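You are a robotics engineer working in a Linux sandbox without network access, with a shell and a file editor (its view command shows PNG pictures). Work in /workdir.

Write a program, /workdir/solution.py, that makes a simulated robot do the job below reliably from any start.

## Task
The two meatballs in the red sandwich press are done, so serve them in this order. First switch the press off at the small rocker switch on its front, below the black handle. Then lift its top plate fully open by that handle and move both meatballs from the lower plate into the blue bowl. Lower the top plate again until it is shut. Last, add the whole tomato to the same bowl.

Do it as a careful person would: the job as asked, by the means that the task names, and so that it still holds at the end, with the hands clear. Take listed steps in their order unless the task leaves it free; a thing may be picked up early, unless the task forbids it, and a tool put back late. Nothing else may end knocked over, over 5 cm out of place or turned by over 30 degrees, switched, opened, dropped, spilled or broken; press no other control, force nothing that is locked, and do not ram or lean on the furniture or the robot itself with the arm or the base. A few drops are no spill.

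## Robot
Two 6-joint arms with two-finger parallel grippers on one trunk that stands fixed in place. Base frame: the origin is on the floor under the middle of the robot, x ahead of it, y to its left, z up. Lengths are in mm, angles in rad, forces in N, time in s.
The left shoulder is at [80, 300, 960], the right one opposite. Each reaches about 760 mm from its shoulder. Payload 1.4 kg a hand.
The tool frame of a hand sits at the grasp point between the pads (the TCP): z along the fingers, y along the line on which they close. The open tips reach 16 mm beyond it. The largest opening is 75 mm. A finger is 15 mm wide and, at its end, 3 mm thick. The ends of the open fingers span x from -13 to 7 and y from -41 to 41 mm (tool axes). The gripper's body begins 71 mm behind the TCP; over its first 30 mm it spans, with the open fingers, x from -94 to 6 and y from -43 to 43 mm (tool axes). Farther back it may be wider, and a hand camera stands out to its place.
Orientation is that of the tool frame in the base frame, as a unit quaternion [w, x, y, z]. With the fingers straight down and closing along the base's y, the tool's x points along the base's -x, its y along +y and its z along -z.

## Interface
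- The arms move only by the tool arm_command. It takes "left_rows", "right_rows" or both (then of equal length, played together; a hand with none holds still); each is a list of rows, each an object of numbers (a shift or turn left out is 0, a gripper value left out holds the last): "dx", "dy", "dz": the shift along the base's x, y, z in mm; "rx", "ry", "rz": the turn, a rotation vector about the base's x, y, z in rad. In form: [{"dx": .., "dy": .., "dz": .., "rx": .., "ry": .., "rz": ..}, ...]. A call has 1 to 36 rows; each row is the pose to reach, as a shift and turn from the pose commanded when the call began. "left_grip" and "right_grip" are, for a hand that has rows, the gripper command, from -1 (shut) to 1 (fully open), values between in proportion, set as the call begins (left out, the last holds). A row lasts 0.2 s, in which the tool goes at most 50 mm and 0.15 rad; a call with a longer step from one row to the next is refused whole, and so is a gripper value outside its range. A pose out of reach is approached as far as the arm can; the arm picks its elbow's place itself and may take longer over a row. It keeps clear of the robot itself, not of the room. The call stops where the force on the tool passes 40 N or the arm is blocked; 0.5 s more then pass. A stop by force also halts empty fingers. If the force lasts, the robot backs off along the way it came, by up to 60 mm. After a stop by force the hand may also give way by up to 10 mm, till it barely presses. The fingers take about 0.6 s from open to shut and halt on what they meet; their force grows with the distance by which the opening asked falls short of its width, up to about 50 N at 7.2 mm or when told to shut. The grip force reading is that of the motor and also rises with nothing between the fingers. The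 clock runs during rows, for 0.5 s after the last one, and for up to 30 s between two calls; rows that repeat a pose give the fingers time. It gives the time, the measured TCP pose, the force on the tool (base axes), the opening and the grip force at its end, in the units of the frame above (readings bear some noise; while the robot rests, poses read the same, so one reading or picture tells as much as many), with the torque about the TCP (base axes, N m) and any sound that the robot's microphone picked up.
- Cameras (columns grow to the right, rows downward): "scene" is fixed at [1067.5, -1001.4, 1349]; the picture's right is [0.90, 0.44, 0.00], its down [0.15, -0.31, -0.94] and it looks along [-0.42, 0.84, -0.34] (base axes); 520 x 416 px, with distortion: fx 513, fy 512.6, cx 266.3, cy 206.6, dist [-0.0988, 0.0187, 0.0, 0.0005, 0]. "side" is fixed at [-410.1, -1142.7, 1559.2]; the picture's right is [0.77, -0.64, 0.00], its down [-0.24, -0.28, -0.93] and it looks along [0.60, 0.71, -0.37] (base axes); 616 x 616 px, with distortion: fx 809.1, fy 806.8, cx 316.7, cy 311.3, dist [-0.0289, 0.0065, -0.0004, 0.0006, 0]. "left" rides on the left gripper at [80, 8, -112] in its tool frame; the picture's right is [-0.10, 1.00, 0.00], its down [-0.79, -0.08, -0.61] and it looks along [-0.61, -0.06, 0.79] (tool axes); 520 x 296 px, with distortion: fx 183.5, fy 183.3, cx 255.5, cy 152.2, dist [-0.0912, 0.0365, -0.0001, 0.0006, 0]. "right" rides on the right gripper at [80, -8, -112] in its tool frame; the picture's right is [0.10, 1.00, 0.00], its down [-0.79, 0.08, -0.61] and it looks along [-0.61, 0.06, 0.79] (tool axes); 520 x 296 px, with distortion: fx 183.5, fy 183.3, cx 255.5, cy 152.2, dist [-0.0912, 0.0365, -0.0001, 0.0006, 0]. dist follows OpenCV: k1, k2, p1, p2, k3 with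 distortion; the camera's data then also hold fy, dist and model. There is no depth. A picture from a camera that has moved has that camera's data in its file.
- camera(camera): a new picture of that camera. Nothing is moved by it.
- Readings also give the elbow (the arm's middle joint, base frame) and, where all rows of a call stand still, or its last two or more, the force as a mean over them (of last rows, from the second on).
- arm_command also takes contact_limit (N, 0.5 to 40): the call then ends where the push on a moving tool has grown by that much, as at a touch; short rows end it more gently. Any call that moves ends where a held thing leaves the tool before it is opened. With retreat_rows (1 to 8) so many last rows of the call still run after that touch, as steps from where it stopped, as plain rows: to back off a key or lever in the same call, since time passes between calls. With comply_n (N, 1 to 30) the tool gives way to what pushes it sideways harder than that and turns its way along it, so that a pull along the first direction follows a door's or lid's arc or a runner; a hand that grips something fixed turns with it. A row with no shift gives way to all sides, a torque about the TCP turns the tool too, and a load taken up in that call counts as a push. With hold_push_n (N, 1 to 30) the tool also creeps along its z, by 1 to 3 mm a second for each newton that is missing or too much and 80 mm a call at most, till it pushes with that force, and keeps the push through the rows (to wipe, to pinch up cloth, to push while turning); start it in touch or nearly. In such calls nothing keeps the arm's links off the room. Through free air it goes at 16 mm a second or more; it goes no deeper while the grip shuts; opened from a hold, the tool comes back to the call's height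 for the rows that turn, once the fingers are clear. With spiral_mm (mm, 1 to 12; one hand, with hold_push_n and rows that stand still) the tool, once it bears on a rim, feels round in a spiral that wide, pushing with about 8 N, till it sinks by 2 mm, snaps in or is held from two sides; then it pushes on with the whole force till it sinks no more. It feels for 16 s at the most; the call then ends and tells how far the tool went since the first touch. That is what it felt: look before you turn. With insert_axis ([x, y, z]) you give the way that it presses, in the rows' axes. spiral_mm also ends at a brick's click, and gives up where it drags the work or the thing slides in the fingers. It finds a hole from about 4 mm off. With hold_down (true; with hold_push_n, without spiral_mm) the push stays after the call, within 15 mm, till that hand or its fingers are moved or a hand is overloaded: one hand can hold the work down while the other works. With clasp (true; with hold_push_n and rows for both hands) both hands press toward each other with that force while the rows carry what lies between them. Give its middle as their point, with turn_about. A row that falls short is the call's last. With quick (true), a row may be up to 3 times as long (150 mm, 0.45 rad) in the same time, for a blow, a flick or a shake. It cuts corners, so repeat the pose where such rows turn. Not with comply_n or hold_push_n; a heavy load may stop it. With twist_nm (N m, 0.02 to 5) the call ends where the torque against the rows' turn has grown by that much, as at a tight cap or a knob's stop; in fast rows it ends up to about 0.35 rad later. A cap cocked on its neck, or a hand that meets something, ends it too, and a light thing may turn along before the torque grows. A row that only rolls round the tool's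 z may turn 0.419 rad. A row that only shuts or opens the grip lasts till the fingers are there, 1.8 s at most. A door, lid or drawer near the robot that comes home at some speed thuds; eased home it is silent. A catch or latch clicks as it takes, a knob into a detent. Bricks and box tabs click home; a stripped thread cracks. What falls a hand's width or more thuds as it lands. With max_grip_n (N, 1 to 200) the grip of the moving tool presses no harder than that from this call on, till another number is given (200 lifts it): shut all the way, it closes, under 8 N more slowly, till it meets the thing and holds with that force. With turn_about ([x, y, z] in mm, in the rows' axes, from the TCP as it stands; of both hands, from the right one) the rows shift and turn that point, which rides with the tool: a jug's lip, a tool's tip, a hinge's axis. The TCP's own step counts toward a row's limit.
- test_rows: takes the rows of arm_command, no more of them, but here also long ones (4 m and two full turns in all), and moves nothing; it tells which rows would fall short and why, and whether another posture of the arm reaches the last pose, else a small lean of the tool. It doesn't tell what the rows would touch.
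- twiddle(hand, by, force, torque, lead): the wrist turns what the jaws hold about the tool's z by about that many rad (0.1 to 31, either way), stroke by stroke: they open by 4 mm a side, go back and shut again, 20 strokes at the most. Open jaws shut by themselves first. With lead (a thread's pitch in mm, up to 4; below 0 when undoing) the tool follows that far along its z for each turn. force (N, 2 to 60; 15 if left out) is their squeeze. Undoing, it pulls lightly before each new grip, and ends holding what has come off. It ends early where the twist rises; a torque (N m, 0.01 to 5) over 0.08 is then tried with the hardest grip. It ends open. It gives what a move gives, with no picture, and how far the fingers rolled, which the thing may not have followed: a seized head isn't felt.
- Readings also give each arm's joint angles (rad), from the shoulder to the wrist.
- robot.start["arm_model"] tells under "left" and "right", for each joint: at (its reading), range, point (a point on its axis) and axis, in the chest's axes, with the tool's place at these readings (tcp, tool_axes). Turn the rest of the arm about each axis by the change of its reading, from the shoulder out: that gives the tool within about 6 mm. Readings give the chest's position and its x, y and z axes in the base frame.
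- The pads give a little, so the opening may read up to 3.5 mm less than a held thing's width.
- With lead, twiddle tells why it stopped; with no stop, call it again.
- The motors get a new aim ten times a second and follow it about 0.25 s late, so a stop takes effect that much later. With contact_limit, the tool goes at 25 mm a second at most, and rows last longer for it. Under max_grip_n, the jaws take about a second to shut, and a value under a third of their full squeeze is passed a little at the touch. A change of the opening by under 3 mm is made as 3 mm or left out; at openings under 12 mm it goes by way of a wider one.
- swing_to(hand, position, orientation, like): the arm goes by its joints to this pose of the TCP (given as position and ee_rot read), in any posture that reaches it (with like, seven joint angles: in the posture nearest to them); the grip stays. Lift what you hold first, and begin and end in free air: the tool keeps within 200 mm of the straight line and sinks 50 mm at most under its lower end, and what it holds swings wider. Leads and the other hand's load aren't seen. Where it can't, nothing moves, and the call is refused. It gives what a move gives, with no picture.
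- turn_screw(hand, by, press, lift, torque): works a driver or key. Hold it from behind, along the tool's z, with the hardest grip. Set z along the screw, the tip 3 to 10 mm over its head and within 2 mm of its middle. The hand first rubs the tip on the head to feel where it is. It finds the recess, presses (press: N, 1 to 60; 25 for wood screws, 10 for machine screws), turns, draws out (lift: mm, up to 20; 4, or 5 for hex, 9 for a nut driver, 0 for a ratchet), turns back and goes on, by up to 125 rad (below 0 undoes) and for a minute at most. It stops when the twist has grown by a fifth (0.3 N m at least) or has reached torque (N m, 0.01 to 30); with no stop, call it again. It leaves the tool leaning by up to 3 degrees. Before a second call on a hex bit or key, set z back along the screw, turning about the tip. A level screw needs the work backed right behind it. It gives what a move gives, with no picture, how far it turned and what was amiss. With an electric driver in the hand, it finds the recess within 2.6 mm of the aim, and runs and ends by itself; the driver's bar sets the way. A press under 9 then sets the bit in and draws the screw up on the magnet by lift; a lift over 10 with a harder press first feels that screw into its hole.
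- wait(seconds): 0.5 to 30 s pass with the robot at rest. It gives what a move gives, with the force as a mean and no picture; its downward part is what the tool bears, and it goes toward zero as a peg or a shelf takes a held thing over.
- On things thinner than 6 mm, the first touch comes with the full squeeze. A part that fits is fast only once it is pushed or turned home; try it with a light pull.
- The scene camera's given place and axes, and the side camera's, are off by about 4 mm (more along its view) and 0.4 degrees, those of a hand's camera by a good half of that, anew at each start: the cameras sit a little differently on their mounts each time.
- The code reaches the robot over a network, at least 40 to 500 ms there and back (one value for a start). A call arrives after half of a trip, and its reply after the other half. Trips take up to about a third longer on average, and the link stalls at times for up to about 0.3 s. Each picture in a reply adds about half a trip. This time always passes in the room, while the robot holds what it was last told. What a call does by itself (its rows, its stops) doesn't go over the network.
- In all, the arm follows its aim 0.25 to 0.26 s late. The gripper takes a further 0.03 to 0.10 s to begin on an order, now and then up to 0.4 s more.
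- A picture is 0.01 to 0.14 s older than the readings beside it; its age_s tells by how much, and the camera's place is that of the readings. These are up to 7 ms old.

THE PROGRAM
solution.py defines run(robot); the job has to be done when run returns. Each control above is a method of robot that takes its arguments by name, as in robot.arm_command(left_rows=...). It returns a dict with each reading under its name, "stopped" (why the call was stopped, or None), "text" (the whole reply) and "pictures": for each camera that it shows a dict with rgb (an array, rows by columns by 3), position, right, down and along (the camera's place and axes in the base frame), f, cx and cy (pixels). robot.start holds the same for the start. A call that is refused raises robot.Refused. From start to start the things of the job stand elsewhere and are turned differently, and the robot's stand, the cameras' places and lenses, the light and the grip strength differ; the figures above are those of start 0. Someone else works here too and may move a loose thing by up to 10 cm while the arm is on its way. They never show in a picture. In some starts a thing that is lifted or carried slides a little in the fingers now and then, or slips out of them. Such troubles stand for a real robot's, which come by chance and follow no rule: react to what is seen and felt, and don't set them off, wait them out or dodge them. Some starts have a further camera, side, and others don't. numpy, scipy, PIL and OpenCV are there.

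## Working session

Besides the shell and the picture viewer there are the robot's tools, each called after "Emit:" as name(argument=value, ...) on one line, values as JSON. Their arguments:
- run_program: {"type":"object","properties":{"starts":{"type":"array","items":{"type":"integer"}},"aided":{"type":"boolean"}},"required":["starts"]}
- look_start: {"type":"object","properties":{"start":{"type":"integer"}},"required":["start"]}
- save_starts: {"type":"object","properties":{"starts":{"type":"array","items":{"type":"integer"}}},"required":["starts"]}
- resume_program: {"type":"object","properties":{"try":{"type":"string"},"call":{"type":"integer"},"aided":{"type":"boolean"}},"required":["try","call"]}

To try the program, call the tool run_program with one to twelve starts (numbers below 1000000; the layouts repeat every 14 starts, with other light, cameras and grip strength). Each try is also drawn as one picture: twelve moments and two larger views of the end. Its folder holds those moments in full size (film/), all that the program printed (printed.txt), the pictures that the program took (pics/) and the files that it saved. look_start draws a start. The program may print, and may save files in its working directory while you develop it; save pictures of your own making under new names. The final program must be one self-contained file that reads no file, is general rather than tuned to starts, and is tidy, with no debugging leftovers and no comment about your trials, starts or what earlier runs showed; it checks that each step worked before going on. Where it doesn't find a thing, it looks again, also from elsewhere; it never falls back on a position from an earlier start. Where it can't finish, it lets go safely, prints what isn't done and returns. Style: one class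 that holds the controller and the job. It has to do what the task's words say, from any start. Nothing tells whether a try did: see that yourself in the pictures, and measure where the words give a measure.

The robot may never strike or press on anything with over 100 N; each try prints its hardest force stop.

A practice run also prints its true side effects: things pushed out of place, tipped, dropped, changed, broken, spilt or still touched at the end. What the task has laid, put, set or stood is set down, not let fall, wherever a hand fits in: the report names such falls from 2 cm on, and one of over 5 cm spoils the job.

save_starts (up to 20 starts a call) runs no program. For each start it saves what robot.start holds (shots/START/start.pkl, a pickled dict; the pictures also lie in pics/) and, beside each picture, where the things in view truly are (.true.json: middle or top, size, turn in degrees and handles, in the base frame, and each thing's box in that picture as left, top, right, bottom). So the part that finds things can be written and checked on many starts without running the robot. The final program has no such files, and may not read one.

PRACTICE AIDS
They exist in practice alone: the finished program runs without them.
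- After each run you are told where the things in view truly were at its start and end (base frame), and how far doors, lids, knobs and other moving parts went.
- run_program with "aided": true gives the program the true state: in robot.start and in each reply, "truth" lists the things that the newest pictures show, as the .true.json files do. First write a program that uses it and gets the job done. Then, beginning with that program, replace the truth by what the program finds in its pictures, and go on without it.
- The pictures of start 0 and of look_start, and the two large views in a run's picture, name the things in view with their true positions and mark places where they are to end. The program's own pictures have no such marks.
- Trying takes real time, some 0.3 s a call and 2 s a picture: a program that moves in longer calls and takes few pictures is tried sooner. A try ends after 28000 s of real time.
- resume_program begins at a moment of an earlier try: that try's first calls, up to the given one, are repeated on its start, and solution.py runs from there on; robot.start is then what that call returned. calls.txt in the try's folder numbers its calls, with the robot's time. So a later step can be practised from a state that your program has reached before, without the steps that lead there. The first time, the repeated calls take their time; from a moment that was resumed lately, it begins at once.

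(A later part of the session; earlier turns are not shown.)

```bash
cd /workdir; ls; cat build.sh; wc -l src/*.py; cat src/a_geo.py
```

```text
__pycache__
build.sh
dev
job.py
pics
runs
shots
solution.py
src
src_v1
start0
tools
v
cd /workdir; cat src/a_geo.py src/b_ctl.py src/c_job.py > job.py
  495 src/a_geo.py
  507 src/b_ctl.py
  343 src/c_job.py
 1345 total
"""Serves the meatballs from the sandwich press, and then the tomato, into the blue bowl.

The outline of the press is matched in every picture. A Kalman filter turns these matches into the
press's pose, its lid angle and the errors of the joint readings and cameras, so that the hands are
steered by where they truly are. Lengths are in mm, angles in rad unless said otherwise.
"""

import itertools

import cv2
import numpy as np
from scipy.ndimage import map_coordinates
from scipy.spatial.transform import Rotation

UP = np.array([0.0, 0.0, 1.0])

# The robot.
HANDS = ("left", "right")
JOINTS = [0, 1, 3, 4, 5, 6]
FRICTION = np.radians([0.17, 0.55, 0.45, 0.33, 0.3, 0.27])  # how far a joint rests behind its aim
SAG = np.radians([0.3, 0.7, 0.6, 1.2, 0.5, 0.5])  # the most that is made up for of a further lag
STIFFNESS = np.array([80, 80, 80, 10, 10, 10]) * 1000.0  # N mm per rad
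READING_ERROR = np.radians([1.2, 2.2, 2.2, 2.8, 2.2, 3.0])
WIDEST = 75.0
# A finger's section along the tool's z: z, its far edge in x (the near one is at 7), thickness.
FINGER = np.array([(-62, -62, 25), (-50, -60, 23), (-25, -35, 10), (0, -19, 4.5), (16, -8, 3)], float)

# The press, in its own frame: x along the hinge, y from front to back, z up from the table.
HINGE = np.array([0.0, 118.0, 71.0])
BASE = ((-149.9, -130.0, 7.8), (149.9, 98.8, 45.2), 17.8)  # corner, corner, rounding
LID = ((-148.8, -129.2, 74.1), (148.8, 97.7, 117.9), 19.5)
PLATE_X, PLATE_FRONT, PLATE_BACK, PLATE_TOP = 138.4, -117.9, 85.0, 59.0
BASE_SEAM, LID_SEAM = 44.9, 75.6
BAR = np.array([0.0, -182.9, 85.0])
BAR_RADIUS, HANDLE_X, HANDLE_BEND = 10.3, 105.8, 27.6
ROCKER = np.array([110.3, -140.5, 35.0])  # the face of the rocker's upper half, which switches off
LAMP = np.array([85.4, -130.4, 25.6])
SHUT, AJAR, OPEN = 0.0, np.radians(8), np.radians(100)
USUAL_TABLE = 740.0

# The loose things: colour, and outline as (radius, height over the middle).
RED, DARK, BLUE, BROWN, PALE = range(5)
BALL = 15.5
SHAPES = {
    "bowl": (BLUE, np.array([(27, -28), (29, -24), (41, -14), (48, -1), (52, 14), (55.5, 27.5)])),
    "tomato": (RED, np.array([(15, -25.5), (23, -22), (28.5, -16), (31.8, -8), (32.7, 0), (31.8, 8),
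                              (28.5, 16), (23, 22), (15, 25.5)])),
    "meatball": (BROWN, BALL * np.sin(np.linspace(-1.5, 1.5, 13)[:, None] + [np.pi / 2, 0])),
}
MEATBALLS = ("meatball 1", "meatball 2")
ROUGHNESS = {"bowl": 0.8, "tomato": 0.9, "meatball": 1.4}  # how far the true outline may stray
# How each is taken: the fingers' opening, their force, and where in the tool its middle is to be.
GRASPS = {"meatball": (52.0, 3.0, np.array([-2.5, 0, 5])), "tomato": (WIDEST, 4.5, np.array([-4.0, 0, 2]))}

# The filter's state: press (x, y, z, turn), lid angle, joint or camera errors, hand cameras' shifts.
PRESS, LID_ANGLE, STATES = np.arange(4), 4, 35
ERROR = {name: 5 + 6 * k + np.arange(6) for k, name in enumerate(HANDS + ("scene", "side"))}
MOUNT = {hand: 29 + 3 * k + np.arange(3) for k, hand in enumerate(HANDS)}


# ---- Frames and cameras ----

def norm(v):
    return np.linalg.norm(v, axis=-1)


def unit(v):
    return np.asarray(v, float) / np.maximum(norm(v), 1e-9)[..., None]


def spin(axis, angle):
    """The rotation(s) by angle about a unit axis."""
    cross, angle = np.cross(np.eye(3), axis), np.asarray(angle, float)[..., None, None]
    return np.eye(3) + np.sin(angle) * cross + (1 - np.cos(angle)) * (cross @ cross)


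def turn(vector):
    return Rotation.from_rotvec(vector).as_matrix()


def turn_between(a, b):
    """The rotation vector that turns frame a into frame b."""
    return Rotation.from_matrix(b[..., :3, :3] @ np.swapaxes(a[..., :3, :3], -1, -2)).as_rotvec()


def frame(axes=np.eye(3), at=(0, 0, 0)):
    axes, at = np.asarray(axes, float), np.asarray(at, float)
    pose = np.zeros(np.broadcast_shapes(axes.shape[:-2], at.shape[:-1]) + (4, 4))
    pose[..., :3, :3], pose[..., :3, 3], pose[..., 3, 3] = axes, at, 1
    return pose


def frame_of_axes(axes, at):
    return frame(Rotation.from_matrix(np.array(axes, float).T).as_matrix(), at)


def apply(pose, points):
    points = np.asarray(points, float)
    if points.ndim == 1:
        return pose[..., :3, :3] @ points + pose[..., :3, 3]
    return points @ np.swapaxes(pose[..., :3, :3], -1, -2) + pose[..., None, :3, 3]


def within(pose, points):
    """The points in the coordinates of one frame."""
    return (points - pose[:3, 3]) @ pose[:3, :3]


def aim(yaw, pitch, roll):
    """Tool axes with the fingers heading along yaw, dipping by pitch and rolled about themselves."""
    return spin(UP, yaw) @ spin((0, 1, 0), np.pi / 2 + pitch) @ spin(UP, roll)


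def holding(axes, point, offset):
    """The tool pose(s) with these axes that have the point at this offset in the tool."""
    return frame(axes, point - (axes @ np.asarray(offset, float)[..., None])[..., 0])


def grid(*ranges):
    return np.stack(np.meshgrid(*ranges, indexing="ij"), -1).reshape(-1, len(ranges)).astype(float)


def circle(count):
    angles = np.arange(count) * 2 * np.pi / count
    return np.column_stack([np.cos(angles), np.sin(angles)])


def project(view, points):
    """Pixels of points that are given in the camera's frame."""
    depth = np.maximum(points[..., 2], 1e-3)
    x, y = np.clip(points[..., 0] / depth, -4, 4), np.clip(points[..., 1] / depth, -4, 4)
    k1, k2, p1, p2, k3 = view.get("dist", np.zeros(5))
    r = x * x + y * y
    gain = 1 + r * (k1 + r * (k2 + r * k3))
    x, y = x * gain + 2 * p1 * x * y + p2 * (r + 2 * x * x), y * gain + p1 * (r + 2 * y * y) + 2 * p2 * x * y
    return np.stack([view["f"] * x + view["cx"], view.get("fy", view["f"]) * y + view["cy"]], -1)


def pick_pixels(image, pixels, outside):
    """The image's values at the nearest pixels, or `outside` beyond its border."""
    height, width = image.shape
    col, row = np.rint(pixels[..., 0]).astype(int), np.rint(pixels[..., 1]).astype(int)
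    inside = (col > 0) & (col < width - 1) & (row > 0) & (row < height - 1)
    return np.where(inside, image[row.clip(0, height - 1), col.clip(0, width - 1)], outside)


# ---- Arms ----

def arm_of(start, hand):
    """The geometry of one arm in the base frame."""
    model, chest = start["arm_model"][hand], frame_of_axes(start["chest axes"], start["chest position"])
    arm = {key: np.array(model[key], float)[JOINTS] for key in ("at", "range", "point", "axis")}
    point = arm["point"] = apply(chest, arm["point"])
    axis = arm["axis"] = unit(arm["axis"] @ chest[:3, :3].T)
    tool = arm["tool"] = chest @ frame_of_axes(model["tool_axes"], model["tcp"])
    wrist = point[4] + axis[4] * (axis[4] @ (point[5] - point[4]))
    arm.update(wrist=within(tool, wrist), jut=norm((point[1] - point[0])[:2]), sign=np.ones(6), zero=np.zeros(6),
               lengths=norm(np.diff([point[1], point[2], point[3], wrist], axis=0)))
    plain = inverse(arm, tool)[0]
    arm["sign"] = np.sign(np.diag(inverse(arm, tool_pose(arm, arm["at"] + 0.05 * np.eye(6)))[0] - plain))
    arm["zero"] = arm["at"] - arm["sign"] * plain
    outward = -axis[4] * np.sign(axis[4] @ tool[:3, 0])
    arm["bulk"] = [np.linspace(point[1], point[2], 7), np.linspace(point[2], point[3], 7),
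                   np.array([(point[3] + wrist) / 2, wrist + 35 * outward, wrist + 68 * outward])]
    return arm


def link_moves(arm, joints):
    """For each link, the motion that takes it from the model's posture to these joint angles."""
    moves, change = [np.eye(4)], joints - arm["at"]
    for k, (point, axis) in enumerate(zip(arm["point"], arm["axis"])):
        axes = spin(axis, change[..., k])
        moves.append(moves[-1] @ frame(axes, point - axes @ point))
    return moves[1:]


def tool_pose(arm, joints):
    return link_moves(arm, joints)[-1] @ arm["tool"]


def inverse(arm, tool):
    """The elbow-up joint angles for tool pose(s), and the reach that is left over."""
    upper, fore, hand = arm["lengths"]
    x, y, z = np.moveaxis(apply(tool, arm["wrist"]) - [*arm["point"][0, :2], arm["point"][1, 2]], -1, 0)
    heading = np.arctan2(y, x)
    axes = spin(UP, -heading) @ tool[..., :3, :3]
    pitch, yaw = np.arctan2(-axes[..., 2, 2], axes[..., 0, 2]), np.arcsin(axes[..., 1, 2].clip(-1, 1))
    roll = np.arctan2(axes[..., 1, 0], axes[..., 1, 1])
    out, up = np.hypot(x, y) - arm["jut"] - hand * np.cos(pitch), z + hand * np.sin(pitch)
    bend = np.arccos(np.clip((out ** 2 + up ** 2 - upper ** 2 - fore ** 2) / (2 * upper * fore), -1, 1))
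    lift = np.arctan2(up, out) + np.arctan2(fore * np.sin(bend), upper + fore * np.cos(bend))
    plain = np.stack([heading, lift, bend, pitch + lift - bend, yaw, roll], -1)
    return arm["zero"] + arm["sign"] * plain, upper + fore - np.hypot(out, up)


def hand_spheres(width):
    """Spheres (x, y, z, radius) that fill the gripper and its camera, in the tool frame."""
    spheres = [(*centre, 11) for centre in grid(np.linspace(-84, -2, 6), np.linspace(-35, 35, 5), (-72, -91))]
    spheres += [(-44, 0, z, 32) for z in (-115, -140, -165)] + [(x, 0, -120, 11) for x in (0, 20, 40, 60)]
    spheres += [(80, 0, -114, 20)]
    for z in (14, 8, 2, -4, -11, -19, -28, -39, -52):
        far, radius = np.interp(z, FINGER[:, 0], FINGER[:, 1]), np.interp(z, FINGER[:, 0], FINGER[:, 2]) / 2
        for x in np.linspace(far + radius, 7.5 - radius, 3 if z > 5 else 5):
            spheres += [(x, side * (width / 2 + radius), z, radius) for side in (-1, 1)]
    return np.array(spheres, float)


def arm_spheres(arm, joints, spheres):
    """Centres and radii of spheres that fill the arm and hand at these joint angles."""
    moves = link_moves(arm, joints)
    centres = [apply(move, points) for move, points in zip(moves[1:], arm["bulk"])]
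    centres = np.concatenate(centres + [apply(moves[-1] @ arm["tool"], spheres[:, :3])], -2)
    return centres, np.r_[np.full(centres.shape[-2] - len(spheres), 42.0), spheres[:, 3]]


# ---- Shapes ----

def box(low, high, rounding, pose=np.eye(4)):
    """A rounded box: the frame of its middle, the half sizes of its core, and its rounding."""
    low, high = np.array(low, float), np.array(high, float)
    return pose @ frame(at=(low + high) / 2), np.maximum((high - low) / 2 - rounding, 0), rounding


def box_gap(part, points):
    pose, half, rounding = part
    beyond = np.abs(within(pose, points)) - half
    return norm(np.maximum(beyond, 0)) + np.minimum(beyond.max(-1), 0) - rounding


def ray_gap(part, eye, rays, near, far):
    """By how much each ray misses a rounded box between two distances."""
    pose, half, rounding = part
    eye, rays = within(pose, eye), rays @ pose[:3, :3]
    for _ in range(10):
        middle = np.broadcast_to((near + far) / 2, len(rays))
        point = eye + rays * middle[:, None]
        miss = point - np.clip(point, -half, half)
        past = (miss * rays).sum(1) > 0
        near, far = np.where(past, near, middle), np.where(past, middle, far)
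    return norm(miss) - rounding


def bowl_gap(points):
    """Distance from the bowl's wall, for points given from its middle."""
    wall = np.vstack([(0, -23), (22, -22), SHAPES["bowl"][1][2:] - (1.5, 0)])
    flat = np.stack([norm(points[..., :2]), points[..., 2]], -1)
    gaps = [norm(flat - a - np.clip((flat - a) @ step / (step @ step), 0, 1)[..., None] * step)
            for a, step in zip(wall, np.diff(wall, axis=0))]
    return np.min(gaps, 0) - 2


def lid_pose(angle):
    axes = spin((-1, 0, 0), angle)
    return frame(axes, HINGE - axes @ HINGE)


def press_pose(state):
    return frame(spin(UP, state[3]), state[:3])


def press_parts(angle):
    lid, cut = lid_pose(angle), 0.62 * HANDLE_BEND
    parts = {"base": box(*BASE), "lid": box(*LID, lid),
             "rocker": box(ROCKER + (-8, 0, -19), ROCKER + (8, 12, 3), 1),
             "plate": box((-PLATE_X, PLATE_FRONT, BASE_SEAM - 4), (PLATE_X, PLATE_BACK, PLATE_TOP), 1),
             "top plate": box((-PLATE_X, PLATE_FRONT, PLATE_TOP + 4), (PLATE_X, PLATE_BACK, LID_SEAM + 4), 1, lid),
             "hinge": box((-85, 92, 38), (85, 131, 82), 4)}
    half = np.array([(HANDLE_X, 55, 0), (HANDLE_X, cut, 0), (HANDLE_X - cut, 0, 0)])
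    corners = BAR + np.vstack([half, half[::-1] * (-1, 1, 1)])
    for k, (a, step) in enumerate(zip(corners, np.diff(corners, axis=0))):
        pose = lid @ frame(spin(UP, np.arctan2(step[1], step[0])), a + step / 2)
        parts[f"handle {k}"] = pose, np.array([norm(step) / 2, 0, 0]), BAR_RADIUS
    return parts


def kind_of(name):
    return name.split()[0]


def size_of(name):
    """A loose thing's radius and half height."""
    return SHAPES[kind_of(name)][1].max(0)


def round_surface(name):
    """Points all over a loose thing, from its middle."""
    return np.vstack([np.c_[radius * circle(48), np.full(48, height)] for radius, height in SHAPES[kind_of(name)][1]])


def tube_outline(centres, along, radius, eye):
    """Where lines of sight graze a tube with these centres and directions: points and normals."""
    sight = eye - centres
    across = sight - along * (sight * along).sum(-1, keepdims=True)
    length = np.maximum(norm(across), radius + 1e-3)[:, None]
    aside = np.sqrt(length ** 2 - radius ** 2) * np.cross(along, across)
    normals = np.vstack([(radius * across + side * aside) / length ** 2 for side in (-1, 1)])
    return np.tile(centres, (2, 1)) + radius * normals, normals


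def box_outline(part, eye, step):
    """The outline of a rounded box as seen from the eye: points and normals."""
    pose, half, rounding = part
    eye, points, normals = within(pose, eye), [], []
    for signs in grid(*[(-1, 1)] * 3):
        corner = half * signs
        sight, share = unit(eye - corner), min(rounding / norm(eye - corner), 1)
        across = unit(np.cross(sight, (0.1, 0.2, 1)))
        ring = share * sight + np.sqrt(1 - share ** 2) * circle(24) @ [across, np.cross(sight, across)]
        ring = ring[(ring * signs >= 0).all(1)]
        points.append(corner + rounding * ring)
        normals.append(ring)
        for k in np.flatnonzero((signs > 0) & (half > 2)):
            along = np.eye(3)[k]
            centres = corner - np.arange(0, 2 * half[k], step)[:, None] * along
            point, normal = tube_outline(centres, along, rounding, eye)
            outer = (normal * signs >= -1e-6).all(1)
            points.append(point[outer])
            normals.append(normal[outer])
    return apply(pose, np.vstack(points)), np.vstack(normals) @ pose[:3, :3].T


def handle_outline(lid, eye, step):
    """The outline of the handle as seen from the eye: points and normals."""
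    straight, bend = np.arange(step / 2, HANDLE_X - HANDLE_BEND, step), np.linspace(0, np.pi / 2, 7)
    leg = np.arange(HANDLE_BEND + step, 45, step)
    x = np.r_[straight, HANDLE_X - HANDLE_BEND * (1 - np.sin(bend)), np.full(len(leg), HANDLE_X)]
    y = np.r_[0 * straight, HANDLE_BEND * (1 - np.cos(bend)), leg]
    centres = apply(lid, BAR + np.column_stack([np.r_[-x[::-1], x], np.r_[y[::-1], y], np.zeros(2 * len(x))]))
    along = unit(np.gradient(centres, axis=0))
    sideways = np.abs((unit(eye - centres) * along).sum(1)) < 0.95
    return tube_outline(centres[sideways], along[sideways], BAR_RADIUS, eye)


def seam_lines(pose, height, facing, eye, step):
    """Where a red shell meets its black plate, on the sides that face the eye: points and normals."""
    corners = apply(pose, [(-PLATE_X, PLATE_BACK, height), (-PLATE_X, PLATE_FRONT, height),
                           (PLATE_X, PLATE_FRONT, height), (PLATE_X, PLATE_BACK, height)])
    points, normals, face = [], [], facing * pose[:3, 2]
    for corner, side in zip(corners, np.diff(corners, axis=0)):
        line = corner + np.arange(12, norm(side) - 10, step)[:, None] * unit(side)
        sight, out = unit(eye - line), np.cross(unit(side), pose[:3, 2])
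        normal = unit(np.cross(sight, side))
        shown = (sight @ out > 0.25) & (sight @ face > 0.08)
        points.append(line[shown])
        normals.append((normal * np.sign(normal @ (face - out))[:, None])[shown])
    return np.vstack(points), np.vstack(normals)


def press_edges(angle, eye, step=7):
    """The edges of the press that show from the eye: points, normals, colours, and which are on the lid."""
    parts, lid = press_parts(angle), lid_pose(angle)
    points, normals = box_outline(parts["lid"], eye, step)
    upward = normals @ lid[:3, 2]
    grazing = (upward > 0.965) & ((normals - upward[:, None] * lid[:3, 2]) @ (eye - parts["lid"][0][:3, 3]) < 0)
    edges = []
    for own, colour, on_lid, (points, normals) in (
            (("base",), RED, False, box_outline(parts["base"], eye, step)),
            (("lid",), RED, True, (points[~grazing], normals[~grazing])),
            (("handle",), DARK, True, handle_outline(lid, eye, step)),
            (("base", "plate"), RED, False, seam_lines(np.eye(4), BASE_SEAM, 1, eye, step)),
            (("lid", "top plate"), RED, True, seam_lines(lid, LID_SEAM, -1, eye, step))):
        distance, shown = norm(points - eye), np.ones(len(points), bool)
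        inner, outer = unit(points - 2 * normals - eye), unit(points + 0.006 * distance[:, None] * normals - eye)
        for name, part in parts.items():
            if not name.startswith(own):
                alike = len(own) == 1 and (colour == RED) == (name in ("base", "lid", "rocker"))
                shown &= ray_gap(part, eye, inner, 0, distance) > 1
                shown &= ray_gap(part, eye, outer, 0, distance + 500 * alike) > 1
        edges.append((points[shown], normals[shown], np.full(shown.sum(), colour), np.full(shown.sum(), on_lid)))
    return [np.concatenate(column) for column in zip(*edges)]


def round_edges(kind, centre, eye):
    """The outline of a loose thing as seen from the eye: points (from its middle) and normals."""
    surface, sight = round_surface(kind), unit(centre - eye)
    across = unit(np.cross(sight, UP + 1e-4))
    normals = circle(48) @ [across, np.cross(sight, across)]
    rays = surface + centre - eye
    return surface[np.argmax((rays / (rays @ sight)[:, None]) @ normals.T, 0)], normals


def finger_edges(width):
    """The edges of the fingers that their own camera sees sharply, in the tool frame: points and normals."""
    lines = (((7, 1.3, 12), (7, 6.15, -14), (0, 1, 0)), ((7, 10.2, -24), (7, 18.6, -44), (0, 1, 0)),
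             ((-19.1, 0, 0), (-35.2, 0, -25), (0, -1, 0)))
    points = np.vstack([np.linspace(a, b, 8) for a, b, _ in lines]) + (0, width / 2, 0)
    normals = np.repeat([normal for _, _, normal in lines], 8, axis=0)
    return np.vstack([points, points * (1, -1, 1)]), np.vstack([normals, normals * (1, -1, 1)])


# ---- Pictures ----

def colour_maps(rgb):
    """For each colour, a level that grows with it and the pixels that have it, after white balance."""
    image = rgb.astype(np.float32)
    palest = image.min(2)
    white = image[palest >= np.percentile(palest, 85)].mean(0)
    r, g, b = np.moveaxis(image * np.clip(white.mean() / white, 0.8, 1.25), -1, 0)
    bright = np.maximum(np.maximum(r, g), b)
    red, blue, warmth = r - g - 0.6 * np.abs(g - b), b - r, (r - g) / (bright + 25)
    return (np.stack([red, -bright, blue, 200 * warmth]),
            np.stack([red > 0.28 * bright + 6, (bright < 120) & (red < 0.2 * bright + 10),
                      (blue > 0.15 * bright + 4) & (b >= g - 2), (warmth > 0.18) & (warmth < 0.5),
                      (palest > 75) & (palest > 0.65 * bright)]))


def hull_mask(view, points, grow):
    """The pixels covered by the convex hull of points in the camera's frame."""
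    mask = np.zeros(view["rgb"].shape[:2], np.uint8)
    points = points[points[:, 2] > 0.1 * norm(points)]
    if len(points) > 2:
        hull = cv2.convexHull(np.rint(project(view, points)).astype(np.int32))
        cv2.fillConvexPoly(mask, hull, 1)
        cv2.polylines(mask, [hull], True, 1, 2 * grow + 1)
    return mask > 0


def edge_shifts(view, hidden, pixels, across, colours, reach):
    """For each expected edge: how far off the picture has it, whether it has it, whether it can be seen."""
    steps = np.arange(-reach - 3, reach + 3.01, 0.5)
    line = pixels[:, None] + across[:, None] * steps[:, None]
    where = [np.broadcast_to(colours[:, None], line.shape[:2]), line[..., 1], line[..., 0]]
    level, coloured = (map_coordinates(view[key], where, float, order=1, mode="nearest") for key in ("level", "has"))
    blind = pick_pixels(hidden, line, True)
    inner = (level[:, :-12] + level[:, 2:-10] + level[:, 3:-9]) / 3
    outer = (level[:, 12:] + level[:, 10:-2] + level[:, 9:-3]) / 3
    slope, steps = level[:, 4:-8] - level[:, 8:-4], steps[6:-6]
    good = (inner - outer > 0.33 * np.abs(inner) + 7) & (slope > 6) & (coloured[:, :-12] + coloured[:, 2:-10] > 0.9)
    good &= ~(blind[:, :-12] | blind[:, 6:-6] | blind[:, 12:])
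    good[:, 1:-1] &= (slope[:, 1:-1] >= slope[:, :-2]) & (slope[:, 1:-1] > slope[:, 2:])
    score = (good * np.sqrt(np.abs(slope)) * np.exp(-0.5 * (steps / reach) ** 2))[:, 1:-1]
    rows, best = np.arange(len(pixels)), score.argmax(1) + 1
    before, peak, after = slope[rows, best - 1], slope[rows, best], slope[rows, best + 1]
    shift = steps[best] + 0.25 * np.clip((before - after) / np.minimum(before - 2 * peak + after, -1e-6), -1, 1)
    middle = blind.shape[1] // 2
    return shift, score.max(1) > 0, ~blind[:, middle - 6:middle + 7].any(1)


def fit_edges(view, hidden, model, prior, cov, free, guess=None, noise=2.5, roughness=0.6):
    """A robust Kalman update that lays a model's edges on the picture's.

    model(state) gives the edges' colours and a function that places their points, moved out along
    their normals by a given length, in the camera's frame for any state near by. Returns the state,
    its covariance, the number of points that match and their share of those that can be seen.
    """
    state, known, reach = (prior if guess is None else guess).copy(), np.linalg.inv(cov), None
    for _ in range(12):
        colours, place = model(state)
        points = place(state, 0)
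        if len(points) < 8:
            return prior, cov, 0, 0.0
        pixels = project(view, points)
        across = unit(project(view, place(state, 0.3)) - pixels)
        slopes = np.zeros((len(points), len(state)))
        for k in free:
            nudged = state + 1e-5 * (np.arange(len(state)) == k)
            slopes[:, k] = ((project(view, place(nudged, 0)) - pixels) * across).sum(1) / 1e-5
        spread = np.sqrt(((slopes @ cov) * slopes).sum(1))[~pick_pixels(hidden, pixels, True)]
        if len(spread) < 8:
            return prior, cov, 0, 0.0
        blur = np.hypot(0.5, roughness * view["f"] / norm(points))
        settled = reach is not None and reach <= 4
        reach = np.clip(3 * np.percentile(spread, 75), 4, 30) if reach is None else max(0.65 * reach, 3.5)
        shift, found, seen = edge_shifts(view, hidden, pixels, across, colours, np.rint(max(reach, 2.5 * np.median(blur))))
        change = np.zeros(len(state))
        for tolerance in (0.6, 0.36, 0.24, 0.15, 0.15):
            misfit = (shift - slopes @ change) / np.maximum(tolerance * reach, 1.5 * blur)
            weight = found / (1 + misfit ** 2) ** 2 / (noise * blur) ** 2
            information = known + slopes.T @ (slopes * weight[:, None])
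            change = np.linalg.solve(information, slopes.T @ (weight * shift) + known @ (prior - state))
        state += change
        if settled:
            break
    matches = (found & seen & (np.abs(shift - slopes @ change) < 2.2 * blur)).sum()
    return state, np.linalg.inv(information), matches, matches / max(seen.sum(), 1)


def blob_scores(view, hidden, camera, kind, centres):
    """For each place: how much it looks like this kind of thing, with its colour within and not around it,
    how much of what lies around it is pale, and how much of it is in sight."""
    colour, (radius, height) = SHAPES[kind][0], size_of(kind)
    sight = unit(centres - camera[:3, 3])
    across = unit(np.cross(sight, UP + 1e-4))
    tall = np.hypot(radius * sight[:, 2], height * norm(sight[:, :2]))
    axes = np.stack([radius * across, tall[:, None] * np.cross(sight, across)], 1)
    inner, outer = (project(view, within(camera, centres[:, None] + pattern @ axes))
                    for pattern in (np.vstack([0.3 * circle(5), 0.75 * circle(12)]), 1.45 * circle(16)))

    def share(pixels, has):
        seen = ~pick_pixels(hidden, pixels, True)
        return (pick_pixels(view["has"][has], pixels, False) & seen).sum(1) / np.maximum(seen.sum(1), 0.6 * seen.shape[1])

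    return share(inner, colour) - share(outer, colour), share(outer, PALE), 1 - pick_pixels(hidden, inner, True).mean(1)
```

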